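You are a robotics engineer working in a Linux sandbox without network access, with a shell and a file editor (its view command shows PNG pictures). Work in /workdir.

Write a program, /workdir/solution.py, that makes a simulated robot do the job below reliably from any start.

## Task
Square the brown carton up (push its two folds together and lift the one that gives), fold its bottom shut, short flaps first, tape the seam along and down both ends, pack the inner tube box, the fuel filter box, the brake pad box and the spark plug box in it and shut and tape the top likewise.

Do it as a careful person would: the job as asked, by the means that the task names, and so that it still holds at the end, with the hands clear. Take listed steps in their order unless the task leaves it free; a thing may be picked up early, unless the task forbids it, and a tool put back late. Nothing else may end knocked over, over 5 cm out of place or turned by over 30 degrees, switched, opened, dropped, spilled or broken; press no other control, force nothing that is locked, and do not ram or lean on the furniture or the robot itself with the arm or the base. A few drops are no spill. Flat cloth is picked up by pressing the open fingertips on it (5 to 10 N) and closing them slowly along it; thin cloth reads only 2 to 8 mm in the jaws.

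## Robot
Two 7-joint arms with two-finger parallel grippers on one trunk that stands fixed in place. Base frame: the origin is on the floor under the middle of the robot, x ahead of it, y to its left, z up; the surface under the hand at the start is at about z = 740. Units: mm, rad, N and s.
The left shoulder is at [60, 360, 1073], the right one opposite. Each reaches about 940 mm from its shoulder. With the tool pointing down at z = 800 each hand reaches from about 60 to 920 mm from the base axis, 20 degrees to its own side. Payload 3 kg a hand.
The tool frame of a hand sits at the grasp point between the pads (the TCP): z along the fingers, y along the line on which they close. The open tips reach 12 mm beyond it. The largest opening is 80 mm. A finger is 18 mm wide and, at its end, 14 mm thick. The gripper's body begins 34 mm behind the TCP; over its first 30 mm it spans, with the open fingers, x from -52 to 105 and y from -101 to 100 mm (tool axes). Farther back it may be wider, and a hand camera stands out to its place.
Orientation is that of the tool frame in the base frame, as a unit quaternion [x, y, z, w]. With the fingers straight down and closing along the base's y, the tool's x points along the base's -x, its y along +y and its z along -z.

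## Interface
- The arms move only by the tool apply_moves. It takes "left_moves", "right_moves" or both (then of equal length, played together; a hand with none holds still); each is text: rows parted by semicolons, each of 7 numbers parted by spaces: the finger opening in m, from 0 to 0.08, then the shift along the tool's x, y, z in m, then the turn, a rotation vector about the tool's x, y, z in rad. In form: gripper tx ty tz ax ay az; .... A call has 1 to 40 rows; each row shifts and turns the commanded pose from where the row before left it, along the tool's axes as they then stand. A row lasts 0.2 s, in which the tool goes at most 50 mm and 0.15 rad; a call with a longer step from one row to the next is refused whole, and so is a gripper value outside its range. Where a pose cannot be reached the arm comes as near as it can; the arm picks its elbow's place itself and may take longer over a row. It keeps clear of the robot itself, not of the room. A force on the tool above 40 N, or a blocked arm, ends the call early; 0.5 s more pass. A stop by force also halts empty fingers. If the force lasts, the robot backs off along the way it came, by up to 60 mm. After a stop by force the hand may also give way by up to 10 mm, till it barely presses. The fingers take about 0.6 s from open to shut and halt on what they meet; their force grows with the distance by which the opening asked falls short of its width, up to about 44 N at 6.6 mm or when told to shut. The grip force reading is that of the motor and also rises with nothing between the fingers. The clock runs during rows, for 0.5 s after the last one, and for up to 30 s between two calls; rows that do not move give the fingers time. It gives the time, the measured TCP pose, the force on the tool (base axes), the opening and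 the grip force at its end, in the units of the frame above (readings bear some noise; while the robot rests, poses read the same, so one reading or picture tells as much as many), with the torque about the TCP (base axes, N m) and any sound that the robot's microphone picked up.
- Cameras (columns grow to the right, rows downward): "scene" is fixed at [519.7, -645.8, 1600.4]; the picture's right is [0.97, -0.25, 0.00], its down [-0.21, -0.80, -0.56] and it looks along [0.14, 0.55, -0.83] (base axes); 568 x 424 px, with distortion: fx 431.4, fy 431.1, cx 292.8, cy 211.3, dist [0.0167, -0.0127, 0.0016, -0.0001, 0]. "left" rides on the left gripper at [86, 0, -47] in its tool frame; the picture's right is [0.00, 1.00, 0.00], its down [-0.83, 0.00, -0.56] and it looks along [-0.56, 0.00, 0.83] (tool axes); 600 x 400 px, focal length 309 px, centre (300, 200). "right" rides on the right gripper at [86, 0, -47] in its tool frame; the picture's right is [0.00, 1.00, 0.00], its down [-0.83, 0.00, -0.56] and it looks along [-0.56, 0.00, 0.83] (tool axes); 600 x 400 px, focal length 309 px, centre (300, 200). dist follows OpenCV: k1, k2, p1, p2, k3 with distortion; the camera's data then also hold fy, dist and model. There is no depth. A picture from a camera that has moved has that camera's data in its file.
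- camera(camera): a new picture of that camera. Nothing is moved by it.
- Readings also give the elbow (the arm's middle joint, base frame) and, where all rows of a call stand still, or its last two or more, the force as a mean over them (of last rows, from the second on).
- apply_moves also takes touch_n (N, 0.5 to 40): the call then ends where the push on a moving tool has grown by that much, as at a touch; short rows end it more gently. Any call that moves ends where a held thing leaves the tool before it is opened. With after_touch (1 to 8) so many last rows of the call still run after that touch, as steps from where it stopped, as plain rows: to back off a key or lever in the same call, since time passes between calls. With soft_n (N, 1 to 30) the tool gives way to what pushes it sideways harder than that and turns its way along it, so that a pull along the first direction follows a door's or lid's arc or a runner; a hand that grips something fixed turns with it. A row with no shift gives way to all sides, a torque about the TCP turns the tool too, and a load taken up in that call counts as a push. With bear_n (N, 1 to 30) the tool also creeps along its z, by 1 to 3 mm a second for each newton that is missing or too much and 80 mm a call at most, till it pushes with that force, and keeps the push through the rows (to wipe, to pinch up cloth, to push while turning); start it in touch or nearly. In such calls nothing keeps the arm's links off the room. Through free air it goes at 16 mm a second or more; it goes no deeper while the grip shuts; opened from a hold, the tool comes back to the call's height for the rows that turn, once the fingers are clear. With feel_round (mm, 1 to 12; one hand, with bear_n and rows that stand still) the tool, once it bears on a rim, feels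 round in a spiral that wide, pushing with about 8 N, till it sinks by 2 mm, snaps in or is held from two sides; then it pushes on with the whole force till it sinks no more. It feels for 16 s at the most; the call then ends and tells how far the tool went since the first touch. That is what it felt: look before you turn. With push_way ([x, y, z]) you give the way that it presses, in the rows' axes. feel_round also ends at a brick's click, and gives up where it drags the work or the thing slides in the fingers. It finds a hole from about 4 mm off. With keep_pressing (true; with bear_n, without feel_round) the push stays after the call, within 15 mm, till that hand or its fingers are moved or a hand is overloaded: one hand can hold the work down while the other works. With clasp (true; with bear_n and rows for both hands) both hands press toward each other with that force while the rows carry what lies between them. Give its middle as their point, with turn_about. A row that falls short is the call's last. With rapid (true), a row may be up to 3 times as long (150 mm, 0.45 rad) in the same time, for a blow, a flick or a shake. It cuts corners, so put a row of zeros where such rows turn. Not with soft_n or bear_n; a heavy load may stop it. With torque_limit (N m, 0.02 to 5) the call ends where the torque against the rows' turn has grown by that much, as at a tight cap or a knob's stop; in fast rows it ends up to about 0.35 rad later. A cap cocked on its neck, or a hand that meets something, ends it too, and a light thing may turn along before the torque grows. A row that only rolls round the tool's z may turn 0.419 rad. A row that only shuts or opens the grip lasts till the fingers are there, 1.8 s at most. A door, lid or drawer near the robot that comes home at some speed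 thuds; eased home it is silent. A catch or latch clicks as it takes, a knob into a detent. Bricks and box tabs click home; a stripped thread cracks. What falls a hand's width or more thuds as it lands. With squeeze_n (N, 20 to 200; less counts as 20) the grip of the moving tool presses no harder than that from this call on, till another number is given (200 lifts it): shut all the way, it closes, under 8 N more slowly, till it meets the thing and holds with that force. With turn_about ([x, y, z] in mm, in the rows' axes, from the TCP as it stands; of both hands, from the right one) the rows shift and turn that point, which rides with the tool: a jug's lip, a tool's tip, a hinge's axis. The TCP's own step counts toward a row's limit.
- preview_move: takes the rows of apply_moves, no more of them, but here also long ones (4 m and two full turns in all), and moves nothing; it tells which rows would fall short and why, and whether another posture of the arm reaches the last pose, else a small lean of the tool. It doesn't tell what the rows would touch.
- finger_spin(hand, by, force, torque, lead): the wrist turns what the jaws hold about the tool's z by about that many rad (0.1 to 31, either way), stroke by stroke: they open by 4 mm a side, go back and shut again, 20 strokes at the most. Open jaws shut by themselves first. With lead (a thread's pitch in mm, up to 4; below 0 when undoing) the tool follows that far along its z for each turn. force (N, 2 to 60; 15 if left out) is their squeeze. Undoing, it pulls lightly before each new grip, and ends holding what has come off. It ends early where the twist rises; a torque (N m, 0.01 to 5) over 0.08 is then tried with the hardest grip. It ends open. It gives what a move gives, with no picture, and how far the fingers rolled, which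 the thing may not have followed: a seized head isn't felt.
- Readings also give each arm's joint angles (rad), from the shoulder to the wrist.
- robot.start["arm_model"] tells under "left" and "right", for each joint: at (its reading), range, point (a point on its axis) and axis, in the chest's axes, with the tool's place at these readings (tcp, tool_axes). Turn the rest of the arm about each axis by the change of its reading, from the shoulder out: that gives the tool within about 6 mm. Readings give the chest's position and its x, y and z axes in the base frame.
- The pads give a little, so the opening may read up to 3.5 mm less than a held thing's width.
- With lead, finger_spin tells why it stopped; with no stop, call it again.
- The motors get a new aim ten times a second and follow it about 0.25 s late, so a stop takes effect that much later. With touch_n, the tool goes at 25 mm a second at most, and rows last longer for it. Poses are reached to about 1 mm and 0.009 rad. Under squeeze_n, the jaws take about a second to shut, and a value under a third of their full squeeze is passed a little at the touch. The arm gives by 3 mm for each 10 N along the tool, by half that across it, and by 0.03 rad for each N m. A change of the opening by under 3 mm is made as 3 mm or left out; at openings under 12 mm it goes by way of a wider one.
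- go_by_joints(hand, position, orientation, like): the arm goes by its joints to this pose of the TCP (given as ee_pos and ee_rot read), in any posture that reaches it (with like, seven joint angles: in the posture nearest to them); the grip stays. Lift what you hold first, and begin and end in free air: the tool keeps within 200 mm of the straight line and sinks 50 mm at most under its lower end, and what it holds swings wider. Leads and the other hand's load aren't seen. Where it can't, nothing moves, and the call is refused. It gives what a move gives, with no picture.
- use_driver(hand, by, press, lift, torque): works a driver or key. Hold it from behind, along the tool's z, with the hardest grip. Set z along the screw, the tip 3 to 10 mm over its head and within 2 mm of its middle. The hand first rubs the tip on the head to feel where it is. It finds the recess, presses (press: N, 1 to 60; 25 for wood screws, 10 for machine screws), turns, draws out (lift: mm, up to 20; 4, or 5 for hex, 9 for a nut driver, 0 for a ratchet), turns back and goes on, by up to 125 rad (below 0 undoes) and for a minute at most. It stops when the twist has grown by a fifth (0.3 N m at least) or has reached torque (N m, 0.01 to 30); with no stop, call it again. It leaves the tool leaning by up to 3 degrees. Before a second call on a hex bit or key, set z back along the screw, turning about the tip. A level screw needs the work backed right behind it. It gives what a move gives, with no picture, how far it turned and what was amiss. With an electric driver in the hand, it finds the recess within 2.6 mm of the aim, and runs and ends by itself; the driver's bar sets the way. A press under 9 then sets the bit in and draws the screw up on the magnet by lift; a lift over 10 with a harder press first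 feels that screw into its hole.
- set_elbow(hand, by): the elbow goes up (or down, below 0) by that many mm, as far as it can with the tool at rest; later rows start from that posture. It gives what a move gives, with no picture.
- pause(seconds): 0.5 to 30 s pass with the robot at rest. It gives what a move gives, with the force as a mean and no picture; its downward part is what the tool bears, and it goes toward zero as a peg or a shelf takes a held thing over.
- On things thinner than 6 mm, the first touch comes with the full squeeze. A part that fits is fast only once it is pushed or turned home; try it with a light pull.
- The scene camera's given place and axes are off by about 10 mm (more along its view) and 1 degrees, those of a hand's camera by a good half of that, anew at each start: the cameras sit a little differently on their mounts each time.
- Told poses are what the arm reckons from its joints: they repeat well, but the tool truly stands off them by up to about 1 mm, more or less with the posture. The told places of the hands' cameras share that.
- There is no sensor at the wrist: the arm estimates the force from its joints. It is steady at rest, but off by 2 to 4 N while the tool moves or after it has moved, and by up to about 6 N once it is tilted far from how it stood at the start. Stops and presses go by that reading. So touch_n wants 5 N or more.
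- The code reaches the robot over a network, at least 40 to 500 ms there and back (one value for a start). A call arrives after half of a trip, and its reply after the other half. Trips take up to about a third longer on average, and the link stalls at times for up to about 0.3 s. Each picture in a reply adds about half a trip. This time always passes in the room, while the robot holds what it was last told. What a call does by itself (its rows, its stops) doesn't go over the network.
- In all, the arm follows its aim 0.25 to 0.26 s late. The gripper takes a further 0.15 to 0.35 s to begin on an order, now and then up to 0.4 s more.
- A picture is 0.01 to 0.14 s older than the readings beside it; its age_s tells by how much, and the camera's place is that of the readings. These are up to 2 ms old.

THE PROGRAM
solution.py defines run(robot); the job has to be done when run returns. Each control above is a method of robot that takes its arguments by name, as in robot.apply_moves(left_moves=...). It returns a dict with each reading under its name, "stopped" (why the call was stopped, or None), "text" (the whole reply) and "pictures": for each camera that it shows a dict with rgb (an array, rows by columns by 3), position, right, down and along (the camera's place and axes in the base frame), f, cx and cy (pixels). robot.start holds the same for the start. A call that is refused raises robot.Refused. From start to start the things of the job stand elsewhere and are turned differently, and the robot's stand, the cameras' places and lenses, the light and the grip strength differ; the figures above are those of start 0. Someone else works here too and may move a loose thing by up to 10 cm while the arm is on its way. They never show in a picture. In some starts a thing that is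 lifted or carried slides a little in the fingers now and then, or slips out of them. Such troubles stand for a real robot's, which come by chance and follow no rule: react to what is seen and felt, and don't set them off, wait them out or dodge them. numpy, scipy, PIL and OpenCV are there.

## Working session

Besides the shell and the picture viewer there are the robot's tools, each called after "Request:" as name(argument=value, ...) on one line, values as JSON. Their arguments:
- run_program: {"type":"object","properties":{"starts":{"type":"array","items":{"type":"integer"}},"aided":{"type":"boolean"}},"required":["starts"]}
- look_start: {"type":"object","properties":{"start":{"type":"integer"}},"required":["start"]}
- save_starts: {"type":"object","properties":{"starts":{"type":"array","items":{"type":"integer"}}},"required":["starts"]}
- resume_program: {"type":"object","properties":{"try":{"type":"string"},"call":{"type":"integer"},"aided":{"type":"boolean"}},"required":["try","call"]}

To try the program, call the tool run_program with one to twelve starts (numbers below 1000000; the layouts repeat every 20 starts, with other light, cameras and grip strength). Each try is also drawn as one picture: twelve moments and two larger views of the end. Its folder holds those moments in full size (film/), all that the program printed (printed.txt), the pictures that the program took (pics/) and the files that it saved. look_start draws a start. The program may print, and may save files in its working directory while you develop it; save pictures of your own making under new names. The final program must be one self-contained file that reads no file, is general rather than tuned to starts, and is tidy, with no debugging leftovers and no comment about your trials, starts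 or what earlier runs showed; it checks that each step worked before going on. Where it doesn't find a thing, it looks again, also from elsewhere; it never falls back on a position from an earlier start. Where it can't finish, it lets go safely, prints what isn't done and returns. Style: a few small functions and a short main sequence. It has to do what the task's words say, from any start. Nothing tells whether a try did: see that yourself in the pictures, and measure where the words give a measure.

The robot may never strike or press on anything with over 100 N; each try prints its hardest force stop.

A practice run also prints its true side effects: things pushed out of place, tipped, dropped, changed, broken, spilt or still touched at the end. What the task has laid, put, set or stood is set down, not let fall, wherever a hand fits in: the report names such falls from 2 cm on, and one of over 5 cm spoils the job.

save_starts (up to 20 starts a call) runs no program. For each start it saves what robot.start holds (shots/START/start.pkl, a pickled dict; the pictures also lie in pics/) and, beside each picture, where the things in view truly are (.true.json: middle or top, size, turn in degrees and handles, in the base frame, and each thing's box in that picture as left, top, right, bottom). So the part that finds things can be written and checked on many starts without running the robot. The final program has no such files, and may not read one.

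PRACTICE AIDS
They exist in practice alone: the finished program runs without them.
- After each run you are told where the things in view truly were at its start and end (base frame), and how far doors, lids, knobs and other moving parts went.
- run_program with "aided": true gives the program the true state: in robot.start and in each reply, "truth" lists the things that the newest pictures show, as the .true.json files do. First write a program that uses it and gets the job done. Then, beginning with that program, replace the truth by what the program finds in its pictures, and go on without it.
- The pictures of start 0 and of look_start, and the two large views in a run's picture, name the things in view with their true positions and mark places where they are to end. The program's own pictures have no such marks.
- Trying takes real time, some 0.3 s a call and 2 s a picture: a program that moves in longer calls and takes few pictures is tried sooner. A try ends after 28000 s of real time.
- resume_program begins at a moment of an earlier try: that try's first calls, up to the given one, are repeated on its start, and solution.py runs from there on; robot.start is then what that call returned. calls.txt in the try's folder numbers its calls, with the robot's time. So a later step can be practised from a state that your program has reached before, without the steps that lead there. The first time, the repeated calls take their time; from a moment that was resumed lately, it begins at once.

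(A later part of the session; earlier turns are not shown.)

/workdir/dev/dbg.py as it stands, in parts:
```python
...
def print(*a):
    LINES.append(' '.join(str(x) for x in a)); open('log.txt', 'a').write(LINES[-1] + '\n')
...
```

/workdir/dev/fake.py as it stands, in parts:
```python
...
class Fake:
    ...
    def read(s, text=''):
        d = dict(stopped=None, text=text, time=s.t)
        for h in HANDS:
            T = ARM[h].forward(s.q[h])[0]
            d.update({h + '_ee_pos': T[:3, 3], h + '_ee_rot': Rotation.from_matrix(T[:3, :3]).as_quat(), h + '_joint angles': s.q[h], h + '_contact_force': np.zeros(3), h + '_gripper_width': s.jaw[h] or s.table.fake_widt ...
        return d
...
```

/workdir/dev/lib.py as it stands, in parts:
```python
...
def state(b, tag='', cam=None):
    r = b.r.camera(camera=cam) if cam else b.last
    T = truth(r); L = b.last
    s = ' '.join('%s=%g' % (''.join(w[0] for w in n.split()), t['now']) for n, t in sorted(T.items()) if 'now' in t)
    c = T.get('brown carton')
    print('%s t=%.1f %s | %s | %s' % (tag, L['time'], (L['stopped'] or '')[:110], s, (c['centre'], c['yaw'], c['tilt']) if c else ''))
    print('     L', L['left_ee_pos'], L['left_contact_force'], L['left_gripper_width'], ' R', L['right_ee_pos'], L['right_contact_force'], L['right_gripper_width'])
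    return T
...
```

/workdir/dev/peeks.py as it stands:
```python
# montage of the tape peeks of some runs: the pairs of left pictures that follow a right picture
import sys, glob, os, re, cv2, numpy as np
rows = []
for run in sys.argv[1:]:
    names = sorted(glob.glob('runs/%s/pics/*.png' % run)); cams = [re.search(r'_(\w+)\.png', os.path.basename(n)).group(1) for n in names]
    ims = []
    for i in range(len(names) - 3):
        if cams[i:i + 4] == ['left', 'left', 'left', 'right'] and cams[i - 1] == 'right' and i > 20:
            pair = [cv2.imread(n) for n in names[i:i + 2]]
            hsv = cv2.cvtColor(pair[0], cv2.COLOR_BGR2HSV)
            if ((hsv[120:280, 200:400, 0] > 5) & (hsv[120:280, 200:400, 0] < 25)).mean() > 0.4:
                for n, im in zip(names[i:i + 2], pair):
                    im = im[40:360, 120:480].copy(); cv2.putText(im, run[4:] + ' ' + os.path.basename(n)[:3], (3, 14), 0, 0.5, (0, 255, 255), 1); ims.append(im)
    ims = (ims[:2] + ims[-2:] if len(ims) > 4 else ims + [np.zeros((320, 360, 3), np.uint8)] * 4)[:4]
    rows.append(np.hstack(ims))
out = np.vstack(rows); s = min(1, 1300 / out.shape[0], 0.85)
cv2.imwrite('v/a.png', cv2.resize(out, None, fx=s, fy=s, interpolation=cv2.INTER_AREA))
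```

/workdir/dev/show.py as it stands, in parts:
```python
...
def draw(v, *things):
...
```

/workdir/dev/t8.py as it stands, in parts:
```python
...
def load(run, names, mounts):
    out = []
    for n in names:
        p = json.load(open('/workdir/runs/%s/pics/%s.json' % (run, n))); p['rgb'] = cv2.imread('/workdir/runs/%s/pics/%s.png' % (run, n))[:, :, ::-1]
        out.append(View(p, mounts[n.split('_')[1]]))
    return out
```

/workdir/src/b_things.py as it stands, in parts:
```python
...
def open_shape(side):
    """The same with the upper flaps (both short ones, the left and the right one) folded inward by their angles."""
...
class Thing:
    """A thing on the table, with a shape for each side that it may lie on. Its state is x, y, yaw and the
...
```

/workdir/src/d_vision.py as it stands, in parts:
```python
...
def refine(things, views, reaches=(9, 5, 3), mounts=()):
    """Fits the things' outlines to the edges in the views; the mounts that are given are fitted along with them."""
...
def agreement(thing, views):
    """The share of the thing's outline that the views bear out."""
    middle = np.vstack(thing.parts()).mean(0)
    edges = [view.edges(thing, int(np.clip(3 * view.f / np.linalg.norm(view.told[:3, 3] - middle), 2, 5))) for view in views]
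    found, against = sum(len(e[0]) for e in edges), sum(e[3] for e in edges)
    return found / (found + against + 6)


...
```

Request:
run_program(starts=[208,209,205,210,213,217], aided=true)

```text
start 208: the program ran to its end; ended at 778 s after 384 calls; force stops 0; side effects: inner tube box was let fall 2 cm into its place; picture: runs/105_start208/film.png
truly, at the start (base frame, mm): brown carton middle [569.0, -190.0, 742.0], turned -59.0 degrees; inner tube box middle [816.0, 94.0, 762.0], turned 85.0 degrees; brown carton inside top [526.0, -215.0, 818.0], turned -59.0 degrees; fuel filter box middle [615.0, 119.0, 760.0], turned -64.0 degrees; brake pad box middle [497.0, 138.0, 751.0], turned 109.0 degrees; spark plug box middle [685.0, 23.0, 753.0], turned -12.0 degrees; brown carton back bottom flap middle [566.0, -367.0, 751.0], turned to 0.0 degrees (shut 90.0, open 0.0); brown carton front bottom flap middle [488.0, -238.0, 742.0], turned to 0.0 degrees (shut 90.0, open 0.0); brown carton back wall middle [646.0, -318.0, 751.0], turned to 178.0 degrees (shut 90.0, open 0.0); brown carton left bottom flap middle [476.0, -210.0, 748.0], turned to 0.0 degrees (shut 90.0, open 0.0); brown carton left wall middle [553.0, -164.0, 748.0], turned to 2.0 degrees (shut 90.0, open 0.0); brown carton back top flap middle [727.0, -269.0, 751.0], turned to 0.0 degrees (shut 90.0, open 0.0); blue tape gun middle [669.0, -520.0, 769.0], turned 22.0 degrees; brown carton front top flap middle [649.0, -141.0, 742.0], turned to 0.0 degrees (shut 90.0, open 0.0); brown carton left top flap middle [630.0, -117.0, 748.0], turned to 0.0 degrees (shut 90.0, open 0.0)
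truly, at the end (base frame, mm): brown carton middle [508.0, -131.0, 797.0], turned 28.0 degrees; brown carton front top flap middle [526.0, -165.0, 853.0], turned to 90.3 degrees (shut 90.0, open 0.0); blue tape gun middle [670.0, -523.0, 769.0], turned 21.0 degrees; brown carton back top flap middle [568.0, -230.0, 853.0], turned to 90.2 degrees (shut 90.0, open 0.0); brown carton back wall middle [586.0, -264.0, 797.0], turned to 92.6 degrees (shut 90.0, open 0.0); brown carton right top flap middle [608.0, -166.0, 849.0], turned to 90.0 degrees (shut 90.0, open 0.0); brown carton left top flap middle [486.0, -229.0, 849.0], turned to 90.0 degrees (shut 90.0, open 0.0); brown carton right wall middle [641.0, -147.0, 797.0], turned to 87.4 degrees (shut 90.0, open 0.0); brown carton left wall middle [453.0, -248.0, 797.0], turned to 87.4 degrees (shut 90.0, open 0.0)
truly, parts that move: brown carton back bottom flap turns from 90 (shut) to 0 (open) degrees: 0 at the start, -53.9 to 90.3 on the way, 90 at the end; brown carton front bottom flap turns from 90 (shut) to 0 (open) degrees: 0 at the start, -55.2 to 90.3 on the way, 90 at the end; brown carton back wall turns from 90 (shut) to 0 (open) degrees: 178 at the start, 55.2 to 178 on the way, 92.6 at the end; brown carton left bottom flap turns from 90 (shut) to 0 (open) degrees: 0 at the start, 0 to 90 on the way, 89.7 at the end; brown carton left wall turns from 90 (shut) to 0 (open) degrees: 2 at the start, 2 to 124.8 on the way, 87.4 at the end; brown carton back top flap turns from 90 (shut) to 0 (open) degrees: 0 at the start, -87.2 to 90.3 on the way, 90.2 at the end; brown carton front top flap turns from 90 (shut) to 0 (open) degrees: 0 at the start, -81.1 to 90.3 on the way, 90.3 at the end; brown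 carton left top flap turns from 90 (shut) to 0 (open) degrees: 0 at the start, 0 to 90.1 on the way, 90 at the end
== bring_gun_home False done at call 128 t=258
   #220 refused go_by_joints: it found no way there; nothing moved
   #238 t=479 stopped in row 8 (left hand): the force on the tool changed by as much as was asked; the commanded pose now lies on the row's line, as far along as the tool
Shutting the top: the short flaps have not folded.
== bring_gun_home False done at call 296 t=598
  #304 t=623 see carton False 0.56 was [ 546.  -202.    25.7] is [ 546.  -202.    25.7   -2.9   58.    45.    45. ] true [ 547. -202.   26.] bbf=90 btf=-56 fbf=90 ftf=-55
end t=778 btf=90 ftf=90 ltf=90 lw=87 rtf=90

start 209: the program ran to its end; ended at 782 s after 364 calls; force stops 0; side effects: none; picture: runs/105_start209/film.png
truly, at the start (base frame, mm): brown carton middle [643.0, -219.0, 742.0], turned -112.0 degrees; inner tube box middle [664.0, -17.0, 762.0], turned 33.0 degrees; brown carton inside top [597.0, -200.0, 818.0], turned -112.0 degrees; fuel filter box middle [734.0, 89.0, 760.0], turned 160.0 degrees; brake pad box middle [603.0, 100.0, 751.0], turned -180.0 degrees; spark plug box middle [540.0, -21.0, 753.0], turned -165.0 degrees; brown carton back bottom flap middle [499.0, -322.0, 751.0], turned to 0.0 degrees (shut 90.0, open 0.0); brown carton right bottom flap middle [492.0, -351.0, 744.0], turned to -0.0 degrees (shut 90.0, open 0.0); brown carton back wall middle [586.0, -357.0, 751.0], turned to 178.0 degrees (shut 90.0, open 0.0); brown carton front bottom flap middle [556.0, -183.0, 742.0], turned to 0.0 degrees (shut 90.0, open 0.0); brown carton left bottom flap middle [571.0, -157.0, 748.0], turned to 0.0 degrees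 (shut 90.0, open 0.0); brown carton back top flap middle [673.0, -393.0, 751.0], turned to 0.0 degrees (shut 90.0, open 0.0); brown carton left wall middle [654.0, -191.0, 748.0], turned to 2.0 degrees (shut 90.0, open 0.0); brown carton front top flap middle [730.0, -254.0, 742.0], turned to 0.0 degrees (shut 90.0, open 0.0); brown carton left top flap middle [738.0, -225.0, 748.0], turned to 0.0 degrees (shut 90.0, open 0.0)
truly, at the end (base frame, mm): brown carton middle [505.0, -135.0, 797.0], turned 29.0 degrees; brown carton front top flap middle [523.0, -168.0, 853.0], turned to 90.3 degrees (shut 90.0, open 0.0); brown carton back top flap middle [567.0, -233.0, 853.0], turned to 90.3 degrees (shut 90.0, open 0.0); brown carton back wall middle [585.0, -266.0, 797.0], turned to 92.6 degrees (shut 90.0, open 0.0); brown carton right top flap middle [606.0, -168.0, 849.0], turned to 90.0 degrees (shut 90.0, open 0.0); brown carton left top flap middle [484.0, -233.0, 849.0], turned to 90.0 degrees (shut 90.0, open 0.0); blue tape gun middle [709.0, -598.0, 769.0], turned -13.0 degrees; brown carton right wall middle [638.0, -148.0, 797.0], turned to 87.4 degrees (shut 90.0, open 0.0); brown carton left wall middle [452.0, -253.0, 797.0], turned to 87.4 degrees (shut 90.0, open 0.0); leaflet middle [910.0, -186.0, 873.0], turned -97.0 degrees
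truly, parts that move: brown carton back bottom flap turns from 90 (shut) to 0 (open) degrees: 0 at the start, -54.4 to 90.3 on the way, 90 at the end; brown carton right bottom flap turns from 90 (shut) to 0 (open) degrees: -0 at the start, -0 to 90 on the way, 89.7 at the end; brown carton back wall turns from 90 (shut) to 0 (open) degrees: 178 at the start, 57.9 to 178 on the way, 92.6 at the end; brown carton front bottom flap turns from 90 (shut) to 0 (open) degrees: 0 at the start, -55 to 90.3 on the way, 90 at the end; brown carton left bottom flap turns from 90 (shut) to 0 (open) degrees: 0 at the start, 0 to 90 on the way, 89.7 at the end; brown carton back top flap turns from 90 (shut) to 0 (open) degrees: 0 at the start, -85 to 90.3 on the way, 90.3 at the end; brown carton left wall turns from 90 (shut) to 0 (open) degrees: 2 at the start, 2 to 122.1 on the way, 87.4 at the end; brown carton front top flap turns from 90 (shut) to 0 (open) degrees: 0 at the start, -85.8 to 90.3 on the way, 90.3 at the end
== bring_gun_home False done at call 136 t=297
   #236 t=516 stopped in row 8 (left hand): the force on the tool changed by as much as was asked; the commanded pose now lies on the row's line, as far along as the tool
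   #247 t=536 stopped in row 6 (left hand): the held thing left the tool; the commanded pose is now the measured one
The spark plug box: stopped in row 6 (left hand): the held thing left the tool; the commanded pose is now the measured one.
Trying again: the spark plug box is not in the carton.
end t=782 bbf=90 btf=90 ftf=90 ltf=90 lw=87 rtf=90

start 205: the program ran to its end; ended at 667 s after 333 calls; force stops 1, the hardest at 40 N; side effects: inner tube box was let fall 2 cm into its place; picture: runs/105_start205/film.png
truly, at the start (base frame, mm): brown carton middle [517.0, -75.0, 742.0], turned -78.0 degrees; inner tube box middle [607.0, 112.0, 762.0], turned -155.0 degrees; brown carton inside top [469.0, -85.0, 818.0], turned -78.0 degrees; fuel filter box middle [492.0, 211.0, 760.0], turned 97.0 degrees; brake pad box middle [426.0, 116.0, 751.0], turned -5.0 degrees; spark plug box middle [665.0, 220.0, 753.0], turned -109.0 degrees; brown carton back wall middle [548.0, -222.0, 751.0], turned to 178.0 degrees (shut 90.0, open 0.0); brown carton back top flap middle [639.0, -203.0, 751.0], turned to 0.0 degrees (shut 90.0, open 0.0); brown carton right wall middle [554.0, -251.0, 744.0], turned to 2.0 degrees (shut 90.0, open 0.0); brown carton right top flap middle [642.0, -233.0, 744.0], turned to -0.0 degrees (shut 90.0, open 0.0); brown carton back bottom flap middle [456.0, -241.0, 751.0], turned to 0.0 degrees (shut 90.0, open 0.0); brown carton left wall middle [511.0, -45.0, 748.0], turned to 2.0 degrees (shut 90.0, open 0.0); brown carton front top flap middle [609.0, -56.0, 742.0], turned to 0.0 degrees (shut 90.0, open 0.0); brown carton right bottom flap middle [466.0, -269.0, 744.0], turned to -0.0 degrees (shut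 90.0, open 0.0); brown carton left top flap middle [599.0, -27.0, 748.0], turned to 0.0 degrees (shut 90.0, open 0.0); brown carton front bottom flap middle [425.0, -94.0, 742.0], turned to 0.0 degrees (shut 90.0, open 0.0)
truly, at the end (base frame, mm): brown carton middle [505.0, -137.0, 797.0], turned 30.0 degrees; blue tape gun middle [538.0, -478.0, 769.0], turned -3.0 degrees; brown carton front top flap middle [524.0, -170.0, 853.0], turned to 90.3 degrees (shut 90.0, open 0.0); brown carton back top flap middle [569.0, -233.0, 853.0], turned to 90.3 degrees (shut 90.0, open 0.0); brown carton back wall middle [588.0, -266.0, 797.0], turned to 92.6 degrees (shut 90.0, open 0.0); brown carton right top flap middle [607.0, -168.0, 849.0], turned to 90.0 degrees (shut 90.0, open 0.0); brown carton left top flap middle [486.0, -235.0, 849.0], turned to 90.0 degrees (shut 90.0, open 0.0); brown carton right wall middle [639.0, -148.0, 797.0], turned to 87.4 degrees (shut 90.0, open 0.0); brown carton left wall middle [454.0, -255.0, 797.0], turned to 87.4 degrees (shut 90.0, open 0.0); leaflet middle [876.0, -151.0, 873.0], turned -76.0 degrees
truly, parts that move: brown carton back wall turns from 90 (shut) to 0 (open) degrees: 178 at the start, 67.5 to 178 on the way, 92.6 at the end; brown carton back top flap turns from 90 (shut) to 0 (open) degrees: 0 at the start, -86.9 to 90.3 on the way, 90.3 at the end; brown carton right wall turns from 90 (shut) to 0 (open) degrees: 2 at the start, 2 to 112.5 on the way, 87.4 at the end; brown carton right top flap turns from 90 (shut) to 0 (open) degrees: -0 at the start, -0 to 90 on the way, 90 at the end; brown carton back bottom flap turns from 90 (shut) to 0 (open) degrees: 0 at the start, -55.3 to 90.3 on the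 way, 90 at the end; brown carton left wall turns from 90 (shut) to 0 (open) degrees: 2 at the start, 2 to 112.5 on the way, 87.4 at the end; brown carton front top flap turns from 90 (shut) to 0 (open) degrees: 0 at the start, -87.4 to 90.3 on the way, 90.3 at the end; brown carton right bottom flap turns from 90 (shut) to 0 (open) degrees: -0 at the start, -0 to 90 on the way, 89.7 at the end
   #12 t=26 stopped in row 8 (right hand): the force on the tool passed its limit at 40 N (the readings are from after the stop); the commanded pose is now the measured o
  #40 t=77 see carton False 0.05 was [ 536.8 -196.3    5.3] is [ 536.8 -196.3    5.3] true None 
  #59 t=124 see carton False 0.10 was [ 550.7 -209.5   -0.4] is [ 550.7 -209.5   -0.4   28.2] true None 
== bring_gun_home False done at call 138 t=278
end t=667 btf=90 ftf=90 ltf=90 lw=87 rtf=90

start 210: the program ran to its end; ended at 654 s after 320 calls; force stops 0; side effects: inner tube box was let fall 2 cm into its place; picture: runs/105_start210/film.png
truly, at the start (base frame, mm): brown carton middle [620.0, -205.0, 742.0], turned -90.0 degrees; inner tube box middle [700.0, -20.0, 762.0], turned -1.0 degrees; brown carton inside top [570.0, -205.0, 818.0], turned -90.0 degrees; fuel filter box middle [735.0, 79.0, 760.0], turned 42.0 degrees; brake pad box middle [497.0, 11.0, 751.0], turned -62.0 degrees; spark plug box middle [633.0, 127.0, 753.0], turned -4.0 degrees; brown carton back bottom flap middle [526.0, -355.0, 751.0], turned to 0.0 degrees (shut 90.0, open 0.0); brown carton front bottom flap middle [526.0, -205.0, 742.0], turned to 0.0 degrees (shut 90.0, open 0.0); brown carton left bottom flap middle [530.0, -175.0, 748.0], turned to 0.0 degrees (shut 90.0, open 0.0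); brown carton right bottom flap middle [530.0, -385.0, 744.0], turned to -0.0 degrees (shut 90.0, open 0.0); brown carton back wall middle [620.0, -355.0, 751.0], turned to 178.0 degrees (shut 90.0, open 0.0); brown carton left wall middle [620.0, -175.0, 748.0], turned to 2.0 degrees (shut 90.0, open 0.0); brown carton right wall middle [620.0, -385.0, 744.0], turned to 2.0 degrees (shut 90.0, open 0.0); brown carton back top flap middle [714.0, -355.0, 751.0], turned to 0.0 degrees (shut 90.0, open 0.0); brown carton left top flap middle [710.0, -175.0, 748.0], turned to 0.0 degrees (shut 90.0, open 0.0); brown carton front top flap middle [714.0, -205.0, 742.0], turned to 0.0 degrees (shut 90.0, open 0.0)
truly, at the end (base frame, mm): brown carton middle [506.0, -135.0, 797.0], turned 26.0 degrees; brown carton front top flap middle [522.0, -169.0, 853.0], turned to 90.3 degrees (shut 90.0, open 0.0); brown carton back top flap middle [562.0, -236.0, 853.0], turned to 90.3 degrees (shut 90.0, open 0.0); brown carton back wall middle [578.0, -270.0, 797.0], turned to 92.5 degrees (shut 90.0, open 0.0); blue tape gun middle [646.0, -586.0, 769.0], turned 10.0 degrees; brown carton right top flap middle [604.0, -174.0, 849.0], turned to 90.0 degrees (shut 90.0, open 0.0); brown carton left top flap middle [479.0, -231.0, 849.0], turned to 90.0 degrees (shut 90.0, open 0.0); brown carton right wall middle [638.0, -156.0, 797.0], turned to 87.5 degrees (shut 90.0, open 0.0); brown carton left wall middle [446.0, -249.0, 797.0], turned to 87.5 degrees (shut 90.0, open 0.0); leaflet middle [989.0, -280.0, 873.0], turned -90.0 degrees
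truly, parts that move: brown carton back bottom flap turns from 90 (shut) to 0 (open) degrees: 0 at the start, -55 to 90.3 on the way, 90 at the end; brown carton front bottom flap turns from 90 (shut) to 0 (open) degrees: 0 at the start, -55 to 90.3 on the way, 90 at the end; brown carton left bottom flap turns from 90 (shut) to 0 (open) degrees: 0 at the start, 0 to 90 on the way, 89.7 at the end; brown carton right bottom flap turns from 90 (shut) to 0 (open) degrees: -0 at the start, -0 to 90 on the way, 89.7 at the end; brown carton back wall turns from 90 (shut) to 0 (open) degrees: 178 at the start, 57.6 to 178 on the way, 92.5 at the end; brown carton left wall turns from 90 (shut) to 0 (open) degrees: 2 at the start, 2 to 122.4 on the way, 87.5 at the end; brown carton right wall turns from 90 (shut) to 0 (open) degrees: 2 at the start, 2 to 122.4 on the way, 87.5 at the end; brown carton back top flap turns from 90 (shut) to 0 (open) degrees: 0 at the start, -83 to 90.3 on the way, 90.3 at the end
== bring_gun_home False done at call 125 t=264
end t=654 btf=90 ftf=90 ltf=90 lw=88 rtf=90

start 213: the program ran to its end; ended at 859 s after 359 calls; force stops 0; side effects: none; picture: runs/105_start213/film.png
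truly, at the start (base frame, mm): brown carton middle [653.0, -113.0, 742.0], turned -104.0 degrees; inner tube box middle [439.0, 186.0, 762.0], turned -142.0 degrees; brown carton inside top [605.0, -100.0, 818.0], turned -104.0 degrees; fuel filter box middle [673.0, 94.0, 760.0], turned 19.0 degrees; brake pad box middle [552.0, 185.0, 751.0], turned 64.0 degrees; spark plug box middle [451.0, 54.0, 753.0], turned -61.0 degrees; brown carton back wall middle [616.0, -258.0, 751.0], turned to 178.0 degrees (shut 90.0, open 0.0); brown carton right wall middle [609.0, -287.0, 744.0], turned to 2.0 degrees (shut 90.0, open 0.0); brown carton back bottom flap middle [525.0, -235.0, 751.0], turned to 0.0 degrees (shut 90.0, open 0.0); brown carton back top flap middle [707.0, -281.0, 751.0], turned to 0.0 degrees (shut 90.0, open 0.0); brown carton left wall middle [660.0, -83.0, 748.0], turned to 2.0 degrees (shut 90.0, open 0.0); brown carton front bottom flap middle [562.0, -90.0, 742.0], turned to 0.0 degrees (shut 90.0, open 0.0); brown carton front top flap middle [744.0, -135.0, 742.0], turned to 0.0 degrees (shut 90.0, open 0.0); brown carton left bottom flap middle [573.0, -61.0, 748.0], turned to 0.0 degrees (shut 90.0, open 0.0); brown carton left top flap middle [748.0, -105.0, 748.0], turned to 0.0 degrees (shut 90.0, open 0.0); blue tape gun middle [630.0, -457.0, 769.0], turned 5.0 degrees
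truly, at the end (base frame, mm): brown carton middle [504.0, -135.0, 797.0], turned 28.0 degrees; blue tape gun middle [632.0, -456.0, 769.0], turned 5.0 degrees; brown carton front top flap middle [522.0, -169.0, 853.0], turned to 90.3 degrees (shut 90.0, open 0.0); brown carton back top flap middle [564.0, -234.0, 853.0], turned to 90.3 degrees (shut 90.0, open 0.0); brown carton back wall middle [582.0, -268.0, 797.0], turned to 92.6 degrees (shut 90.0, open 0.0); brown carton right top flap middle [605.0, -171.0, 849.0], turned to 90.0 degrees (shut 90.0, open 0.0); brown carton left top flap middle [482.0, -232.0, 849.0], turned to 90.0 degrees (shut 90.0, open 0.0); brown carton right wall middle [638.0, -152.0, 797.0], turned to 87.4 degrees (shut 90.0, open 0.0); brown carton left wall middle [449.0, -252.0, 797.0], turned to 87.4 degrees (shut 90.0, open 0.0)
truly, parts that move: brown carton back wall turns from 90 (shut) to 0 (open) degrees: 178 at the start, 60.9 to 178 on the way, 92.6 at the end; brown carton right wall turns from 90 (shut) to 0 (open) degrees: 2 at the start, 2 to 119.1 on the way, 87.4 at the end; brown carton back bottom flap turns from 90 (shut) to 0 (open) degrees: 0 at the start, -55.6 to 90.3 on the way, 90 at the end; brown carton back top flap turns from 90 (shut) to 0 (open) degrees: 0 at the start, -85.6 to 90.3 on the way, 90.3 at the end; brown carton left wall turns from 90 (shut) to 0 (open) degrees: 2 at the start, 2 to 119.1 on the way, 87.4 at the end; brown carton front bottom flap turns from 90 (shut) to 0 (open) degrees: 0 at the start, -54.5 to 90.3 on the way, 90 at the end; brown carton front top flap turns from 90 (shut) to 0 (open) degrees: 0 at the start, -84.5 to 90.3 on the way, 90.3 at the end; brown carton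 left bottom flap turns from 90 (shut) to 0 (open) degrees: 0 at the start, 0 to 90 on the way, 89.7 at the end
  #40 t=95 see carton False 0.01 was [ 627.4 -201.7  -14.3] is [ 627.4 -201.7  -14.3] true None 
  #56 t=146 see carton False 0.10 was [ 550.4 -207.3    0.5] is [ 550.4 -207.3    0.5   28.9] true None 
  #67 t=167 see carton False 0.36 was [ 550.  -201.2   20. ] is [ 550.  -201.2   20.    -1.     2.9    0.     0. ] true [ 561. -198. -162.] lw=75
== bring_gun_home False done at call 148 t=354
  #158 t=376 see carton False 0.43 was [ 573.1 -185.7   25.2] is [ 573.1 -185.7   25.2    3.2   58.   -52.    45. ] true None 
   #260 t=631 stopped in row 8 (left hand): the force on the tool changed by as much as was asked; the commanded pose now lies on the row's line, as far along as the tool
end t=859 btf=90 ftf=90 ltf=90 lw=87 rtf=90

start 217: the program ran to its end; ended at 1267 s after 612 calls; force stops 0; side effects: none; picture: runs/105_start217/film.png
truly, at the start (base frame, mm): brown carton middle [626.0, -211.0, 742.0], turned -115.0 degrees; inner tube box middle [744.0, 17.0, 762.0], turned -138.0 degrees; brown carton inside top [582.0, -189.0, 818.0], turned -115.0 degrees; fuel filter box middle [727.0, 128.0, 760.0], turned -89.0 degrees; brake pad box middle [518.0, 109.0, 751.0], turned -81.0 degrees; spark plug box middle [623.0, 77.0, 753.0], turned 177.0 degrees; brown carton back bottom flap middle [477.0, -306.0, 751.0], turned to 0.0 degrees (shut 90.0, open 0.0); brown carton right bottom flap middle [468.0, -334.0, 744.0], turned to -0.0 degrees (shut 90.0, open 0.0); brown carton back wall middle [562.0, -346.0, 751.0], turned to 178.0 degrees (shut 90.0, open 0.0); brown carton right wall middle [549.0, -373.0, 744.0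], turned to 2.0 degrees (shut 90.0, open 0.0); brown carton back top flap middle [647.0, -386.0, 751.0], turned to 0.0 degrees (shut 90.0, open 0.0); brown carton right top flap middle [630.0, -412.0, 744.0], turned to -0.0 degrees (shut 90.0, open 0.0); brown carton front bottom flap middle [542.0, -170.0, 742.0], turned to 0.0 degrees (shut 90.0, open 0.0); brown carton left bottom flap middle [558.0, -145.0, 748.0], turned to 0.0 degrees (shut 90.0, open 0.0); brown carton left wall middle [639.0, -183.0, 748.0], turned to 2.0 degrees (shut 90.0, open 0.0); blue tape gun middle [677.0, -539.0, 769.0], turned 32.0 degrees
truly, at the end (base frame, mm): brown carton middle [507.0, -123.0, 797.0], turned 23.0 degrees; brown carton front top flap middle [522.0, -158.0, 853.0], turned to 90.3 degrees (shut 90.0, open 0.0); blue tape gun middle [679.0, -539.0, 769.0], turned 32.0 degrees; brown carton back top flap middle [559.0, -226.0, 853.0], turned to 90.3 degrees (shut 90.0, open 0.0); brown carton back wall middle [574.0, -261.0, 797.0], turned to 92.6 degrees (shut 90.0, open 0.0); brown carton right top flap middle [604.0, -166.0, 849.0], turned to 90.0 degrees (shut 90.0, open 0.0); brown carton left top flap middle [477.0, -218.0, 849.0], turned to 90.0 degrees (shut 90.0, open 0.0); brown carton right wall middle [639.0, -149.0, 797.0], turned to 87.4 degrees (shut 90.0, open 0.0); brown carton front bottom flap middle [522.0, -158.0, 742.0], turned to 90.0 degrees (shut 90.0, open 0.0); brown carton left wall middle [443.0, -235.0, 797.0], turned to 87.4 degrees (shut 90.0, open 0.0); brown carton back bottom flap middle [559.0, -226.0, 742.0], turned to 90.0 degrees (shut 90.0, open 0.0)
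truly, parts that move: brown carton back bottom flap turns from 90 (shut) to 0 (open) degrees: 0 at the start, -55.8 to 90.3 on the way, 90 at the end; brown carton right bottom flap turns from 90 (shut) to 0 (open) degrees: -0 at the start, -0 to 90 on the way, 89.7 at the end; brown carton back wall turns from 90 (shut) to 0 (open) degrees: 178 at the start, 56.1 to 178 on the way, 92.6 at the end; brown carton right wall turns from 90 (shut) to 0 (open) degrees: 2 at the start, 2 to 123.9 on the way, 87.4 at the end; brown carton back top flap turns from 90 (shut) to 0 (open) degrees: 0 at the start, -84.7 to 90.3 on the way, 90.3 at the end; brown carton right top flap turns from 90 (shut) to 0 (open) degrees: -0 at the start, -0 to 90 on the way, 90 at the end; brown carton front bottom flap turns from 90 (shut) to 0 (open) degrees: 0 at the start, -54.9 to 90.3 on the way, 90 at the end; brown carton left bottom flap turns from 90 (shut) to 0 (open) degrees: 0 at the start, 0 to 90 on the way, 89.7 at the end
Trying again: the fuel filter box is not in the carton.
   #329 t=669 stopped in row 5 (left hand): the held thing left the tool; the commanded pose is now the measured one
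The fuel filter box: stopped in row 5 (left hand): the held thing left the tool; the commanded pose is now the measured one.
Trying again: the fuel filter box is not in the carton.
   #358 refused go_by_joints: it found no way there; nothing moved
   #432 t=870 stopped in row 6 (right hand): the held thing left the tool; the commanded pose is now the measured one
Shutting the top: stopped in row 6 (right hand): the held thing left the tool; the commanded pose is now the measured one.
== bring_gun_home False done at call 479 t=998
   #508 t=1060 stopped in row 3 (right hand): the held thing left the tool; the commanded pose is now the measured one
Shutting the top: stopped in row 3 (right hand): the held thing left the tool; the commanded pose is now the measured one.
== bring_gun_home False done at call 535 t=1124
end t=1268 btf=90 fbf=90 ftf=90 ltf=90 lw=87 rtf=90
```

```bash
cd /workdir; python3 dev/peeks.py runs/105_start208 runs/105_start209 runs/105_start205 runs/105_start210 runs/105_start213 runs/105_start217; grep -n "" runs/105_start208/log.txt | sed -n '/pack_box inner/,$p' | cut -c1-190 | grep -v " w2[0-9]" | sed -n '1,200p' | grep -n -A14 "pack_box spark" | cut -d: -f2-; echo; grep -B7 -A1 "pack_box inner" runs/105_start208/log.txt | cut -c1-170; echo; sed -n '1,14p' runs/105_start205/log.txt | cut -c1-190
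```

```text
64:== pack_box spark plug box done at call 263 t=530
  #267 t=535 see carton True 0.97 was [ 548.7 -200.6   24.5] is [ 547.2 -201.9   23.9   -2.9    0.5  -52.1  -53.9] true [ 548.5 -202.    24. ] bbf=90 btf=-56 fbf=90 ftf=-56 lbf=90 lw=88 r
  #281 t=562 see carton True 0.75 was [ 547.2 -201.9   23.9] is [ 545.7 -202.1   25.7   -1.8   -2.9  -51.8  -54. ] true [ 547. -202.   26.] bbf=90 btf=-56 fbf=90 ftf=-55 ltf=58 lw=88 rbf=
  #281 t=562 see carton True 0.88 was [ 547.2 -201.9   23.9] is [ 546.  -202.    25.7   -1.6  564.7  -51.7  -53.7] true None 
Shutting the top: the short flaps have not folded.
== bring_gun_home False done at call 296 t=598
  #304 t=623 see carton False 0.56 was [ 546.  -202.    25.7] is [ 546.  -202.    25.7   -2.9   58.    45.    45. ] true [ 547. -202.   26.] bbf=90 btf=-56 fbf=90 ftf=-55 ltf=58 lw=88 rbf
  #304 t=623 see carton True 0.89 was [ 546.  -202.    25.7] is [ 546.  -201.7   25.5   -1.3   24.4  -52.4  -53.6] true None 
  #304 t=623 see carton True 0.96 was [ 546.  -202.    25.7] is [ 545.2 -202.4   25.5   -2.    59.9  -51.3  -53.7] true None 
  #315 t=645 see carton True 0.94 was [ 545.2 -202.4   25.5] is [ 545.3 -202.4   25.6   -1.8   32.3  -51.6  -53.7] true [ 547. -202.   26.] bbf=90 btf=-56 fbf=90 ftf=-55 ltf=60 lw=88 rbf=
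== crease_short_flaps top done at call 315 t=645
== fold_long_flaps top done at call 329 t=677
  #335 t=689 see carton True 0.95 was [ 545.3 -202.4   25.6] is [ 545.6 -197.5   28. ] true [ 546.  -199.5   27. ] bbf=90 btf=90 fbf=90 ftf=90 ltf=90 lw=88 rbf=90 rtf=90
== hold_shut top done at call 335 t=689
  #337 t=694 see tape True 0.86 was [ 699.8 -499.6   22.2] is [ 699.5 -500.9   22.2] true [ 670. -521.   22.   29.    0.] 

== flip right done at call 202 t=402
== straighten top done at call 202 t=402
  #214 t=423 see carton True 0.96 was [ 549.  -200.7   24.9] is [ 548.7 -200.6   24.5   -2.8    0.7  -51.3  -53.9] true [ 550.  -200.5   25. ] bbf=90 btf=-56 fbf=90 ftf=-
== spread_flaps top done at call 214 t=423
  #216 t=430 see inner True 0.94 was [814.6  94.8  85.2] is [814.6  93.8  85.3] true [816.  94.  85.  22.   0.] 
   #220 refused go_by_joints: it found no way there; nothing moved
  #227 t=452 see inner True 0.90 was [ 552.  -224.4   24.5] is [ 552.6 -231.8   23.3] true [ 553. -233. -157.   29.    0.] 
== pack_box inner tube box done at call 227 t=452
  #231 t=461 see fuel True 0.92 was [613.2 120.  -64.1] is [614.1 119.7 -64.5] true [615. 119. -64.  20.   0.] 

  #11 t=23 see tape True 0.88 was [ 573.7 -469.8   -2.9] is [ 573.5 -470.6   -3.1] true [ 537. -477.   -3.   29.    0.] 
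   #12 t=26 stopped in row 8 (right hand): the force on the tool passed its limit at 40 N (the readings are from after the stop); the commanded pose is now the measured one
  #15 t=31 see tape True 0.84 was [ 541.  -526.9   -3.1] is [ 543.1 -527.9   -3.6] true [ 506. -534.   -3.   29.    0.] 
== shove tape gun True [-30.6 -58.1  -0.7]
== make_room  done at call 15 t=31
  #19 t=38 see carton True 0.72 was [ 538.1 -178.6   11.8] is [ 539.3 -175.5   12.2] true [ 532.5 -148.   -78. ] lw=2
  #24 t=45 see carton True 0.75 was [ 538.1 -193.6    5.9] is [ 540.  -193.1    6.2] true [ 535.5 -164.5  -84. ] lw=2
== drag  done at call 24 t=45
  #28 t=50 see carton True 0.75 was [ 540.  -193.1    6.2] is [ 536.8 -196.3    5.3] true [ 535.5 -164.5  -84. ] lw=2
  #40 t=77 see carton True 0.84 was [ 550.  -201.2    0. ] is [ 550.7 -209.5   -0.4   28.2] true None lw=62
  #40 t=77 see carton False 0.05 was [ 536.8 -196.3    5.3] is [ 536.8 -196.3    5.3] true None 
== square_up  done at call 40 t=77
  #59 t=124 see carton True 0.80 was [ 550.  -201.2   20. ] is [ 549.9 -203.4   22.     6.3    2.8    0.     1.8] true [ 551. -203. -158.] lw=85
  #59 t=124 see carton False 0.10 was [ 550.7 -209.5   -0.4] is [ 550.7 -209.5   -0.4   28.2] true None 
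```

View /workdir/v/a.png

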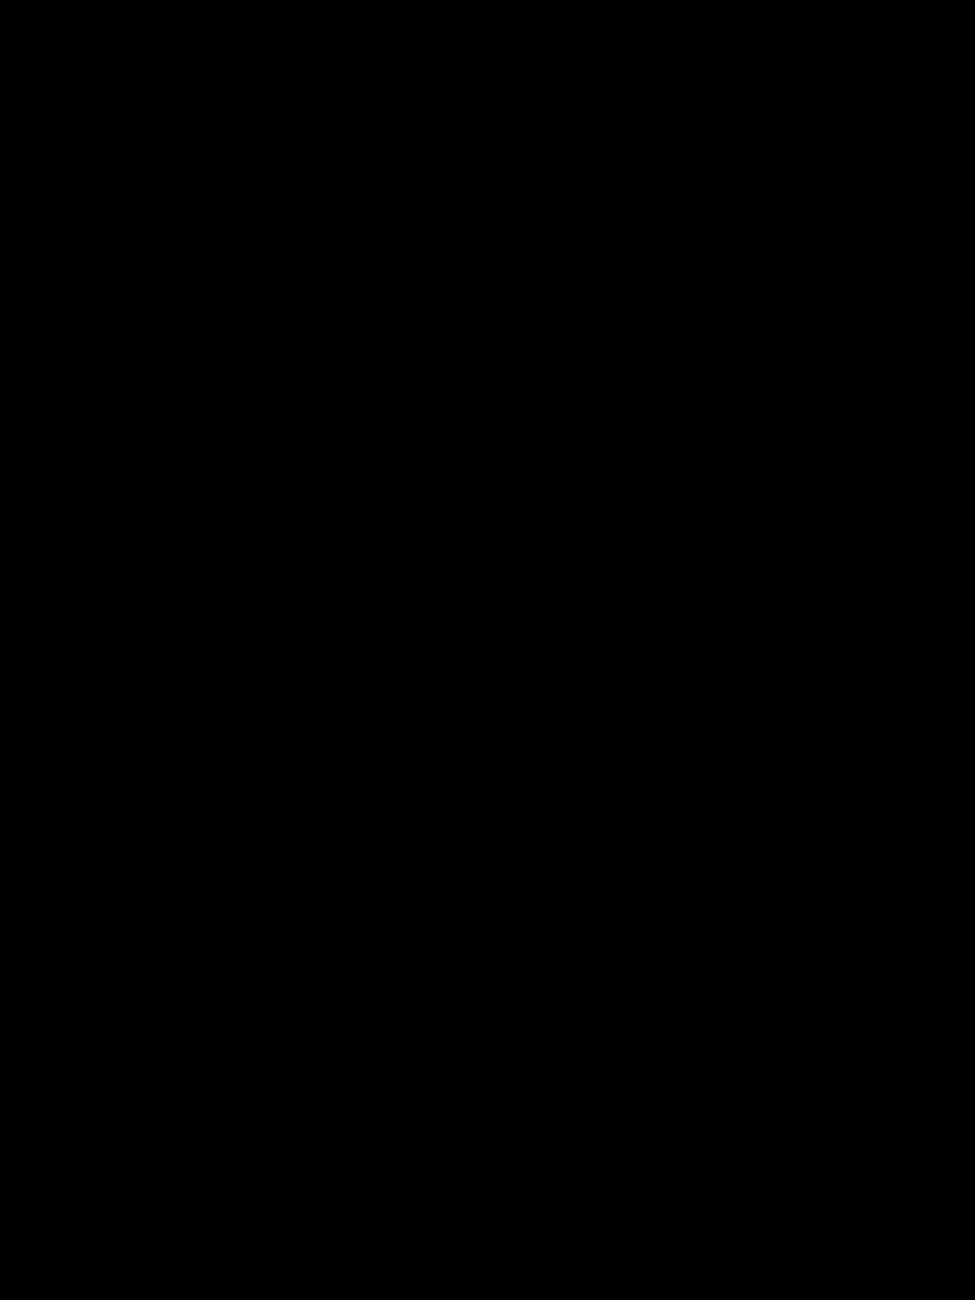

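```bash
cd /workdir; cat dev/peeks.py; cat dev/t8.py | head -30; ls runs/105_start208/pics | grep png | tr '\n' ' '
```

```text
# montage of the tape peeks of some runs: the pairs of left pictures that follow a right picture
import sys, glob, os, re, cv2, numpy as np
rows = []
for run in sys.argv[1:]:
    names = sorted(glob.glob('runs/%s/pics/*.png' % run)); cams = [re.search(r'_(\w+)\.png', os.path.basename(n)).group(1) for n in names]
    ims = []
    for i in range(len(names) - 3):
        if cams[i:i + 4] == ['left', 'left', 'left', 'right'] and cams[i - 1] == 'right' and i > 20:
            pair = [cv2.imread(n) for n in names[i:i + 2]]
            hsv = cv2.cvtColor(pair[0], cv2.COLOR_BGR2HSV)
            if ((hsv[120:280, 200:400, 0] > 5) & (hsv[120:280, 200:400, 0] < 25)).mean() > 0.4:
                for n, im in zip(names[i:i + 2], pair):
                    im = im[40:360, 120:480].copy(); cv2.putText(im, run[4:] + ' ' + os.path.basename(n)[:3], (3, 14), 0, 0.5, (0, 255, 255), 1); ims.append(im)
    ims = (ims[:2] + ims[-2:] if len(ims) > 4 else ims + [np.zeros((320, 360, 3), np.uint8)] * 4)[:4]
    rows.append(np.hstack(ims))
out = np.vstack(rows); s = min(1, 1300 / out.shape[0], 0.85)
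cv2.imwrite('v/a.png', cv2.resize(out, None, fx=s, fy=s, interpolation=cv2.INTER_AREA))
exec(open('/workdir/dev/t4.py').read())
import json
def load(run, names, mounts):
    out = []
    for n in names:
        p = json.load(open('/workdir/runs/%s/pics/%s.json' % (run, n))); p['rgb'] = cv2.imread('/workdir/runs/%s/pics/%s.png' % (run, n))[:, :, ::-1]
        out.append(View(p, mounts[n.split('_')[1]]))
    return out
000_left.png 000_right.png 000_scene.png 002_left.png 003_right.png 006_left.png 007_right.png 009_left.png 010_right.png 014_left.png 015_right.png 020_left.png 021_right.png 025_left.png 026_right.png 041_left.png 043_right.png 069_left.png 070_right.png 080_left.png 081_right.png 091_left.png 092_right.png 119_right.png 121_right.png 130_scene.png 132_scene.png 134_scene.png 138_scene.png 140_scene.png 142_scene.png 144_scene.png 146_scene.png 148_scene.png 155_right.png 158_left.png 160_left.png 163_left.png 164_right.png 178_left.png 179_right.png 188_left.png 189_right.png 197_left.png 198_right.png 219_left.png 220_right.png 236_left.png 237_right.png 249_left.png 250_right.png 253_left.png 265_left.png 270_left.png 281_left.png 283_left.png 291_left.png 296_left.png 304_left.png 308_left.png 309_right.png 322_left.png 323_right.png 331_left.png 332_right.png 335_left.png 336_right.png 339_right.png 342_left.png 344_left.png 347_left.png 348_right.png 359_left.png 360_right.png 381_right.png 383_right.png 391_scene.png 393_scene.png 395_scene.png 399_scene.png 401_scene.png 403_scene.png 405_scene.png 407_scene.png 409_scene.png 416_right.png 422_left.png 424_left.png 427_left.png 428_right.png 429_scene.png 
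```

```bash
cd /workdir; python3 dev/peeks.py 105_start208 105_start209 105_start205 105_start210 105_start213 105_start217; cp v/a.png v/b.png; grep -n "def draw" -A12 dev/t1.py | head -30
```

```text
3:def draw(views, things, out):
4-    ims = []
5-    for v in views:
6-        im = np.clip(v.rgb[:, :, ::-1], 0, 255).astype(np.uint8).copy()
7-        for t in things:
8-            w, n = v.outline(t.parts())
9-            if len(w):
10-                for p in v.project(w @ np.vstack(t.parts())): cv2.circle(im, tuple(np.round(p).astype(int)), 0, (0, 0, 255), 1)
11-                for p in v.edges(t, 2)[2]: cv2.circle(im, tuple(np.round(p).astype(int)), 0, (0, 255, 255), 1)
12-        ims.append(im)
13-    while len(ims) % 2: ims.append(0 * im)
14-    cv2.imwrite(out, np.vstack([np.hstack(ims[i:i + 2]) for i in range(0, len(ims), 2)]))
15-def true_state(T, name):
```

View /workdir/v/b.png

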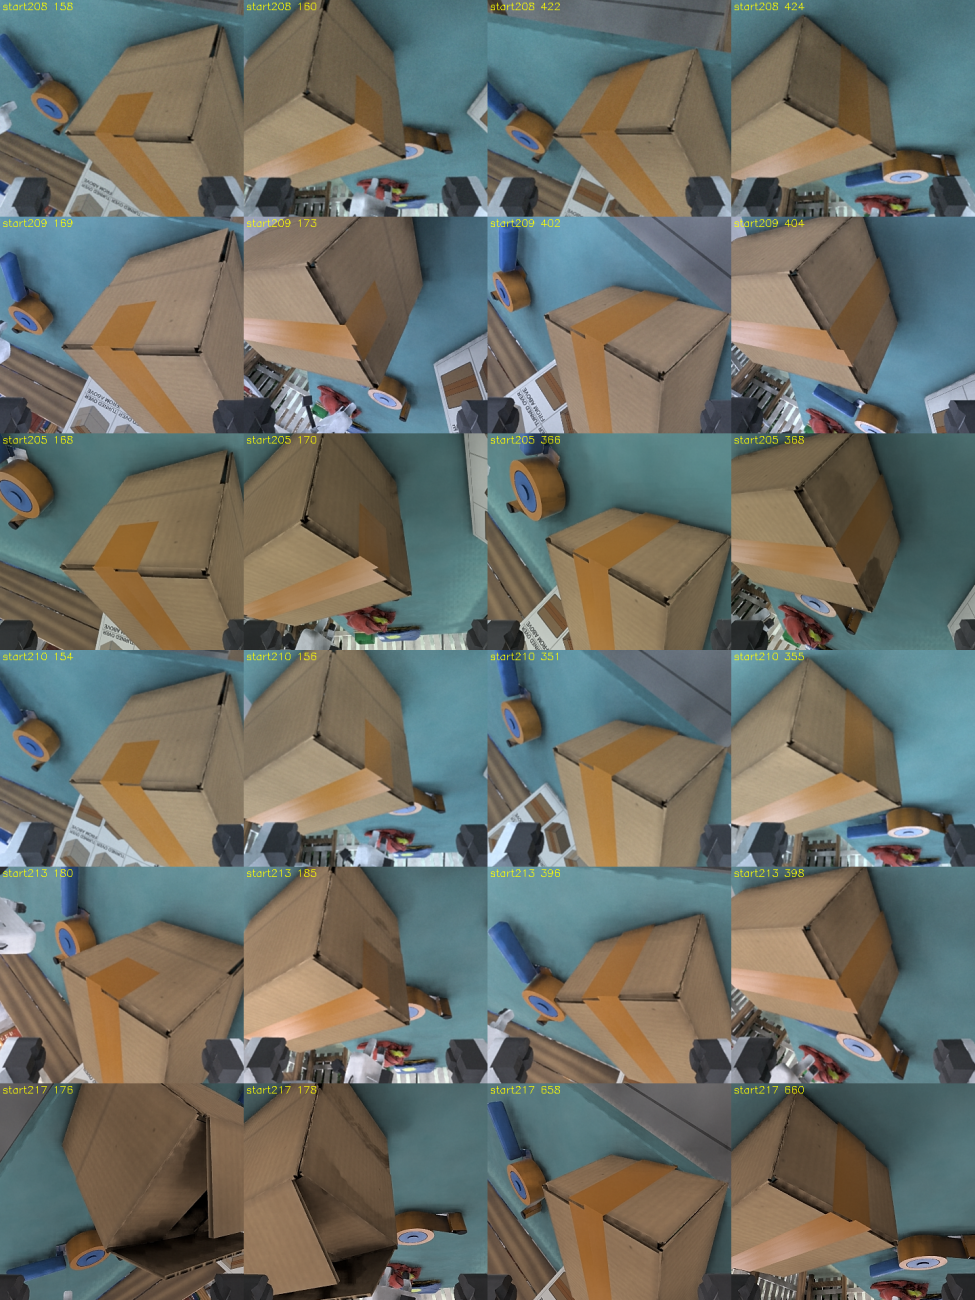

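```bash
cd /workdir; cat > dev/t13.py <<'E'
exec(open('/workdir/dev/t8.py').read())
d = pickle.load(open('/workdir/runs/105_start208/snap_263.pkl', 'rb'))
V = load('105_start208', ['322_left', '323_right'], d['mounts'])
c = Thing('carton', 'brown', open_shape('top')); 
for a in (0, 20, 40, 58, 70, 90):
    c.state = np.array([546.5, -202, 25.7, -2, a, -52, -54.]); print(a, '%.2f' % agreement(c, V), end=' ')
    for r in (14, 8, 4, 3): refine([c], V, (r,)); print(c.state[4].round(), end=' ')
    print('%.2f' % agreement(c, V))
c.state = np.array([546.5, -202, 25.7, -2, 58, -52, -54.]); draw(V, [c], '/workdir/v/a.png')
E
python3 dev/t13.py
```

```text
0 0.75 16.0 20.0 23.0 25.0 0.88
20 0.87 30.0 36.0 55.0 57.0 0.95
40 0.96 59.0 52.0 63.0 54.0 0.95
58 0.96 53.0 63.0 41.0 55.0 0.95
70 0.96 63.0 53.0 62.0 57.0 0.95
90 0.96 90.0 90.0 90.0 90.0 0.95
```

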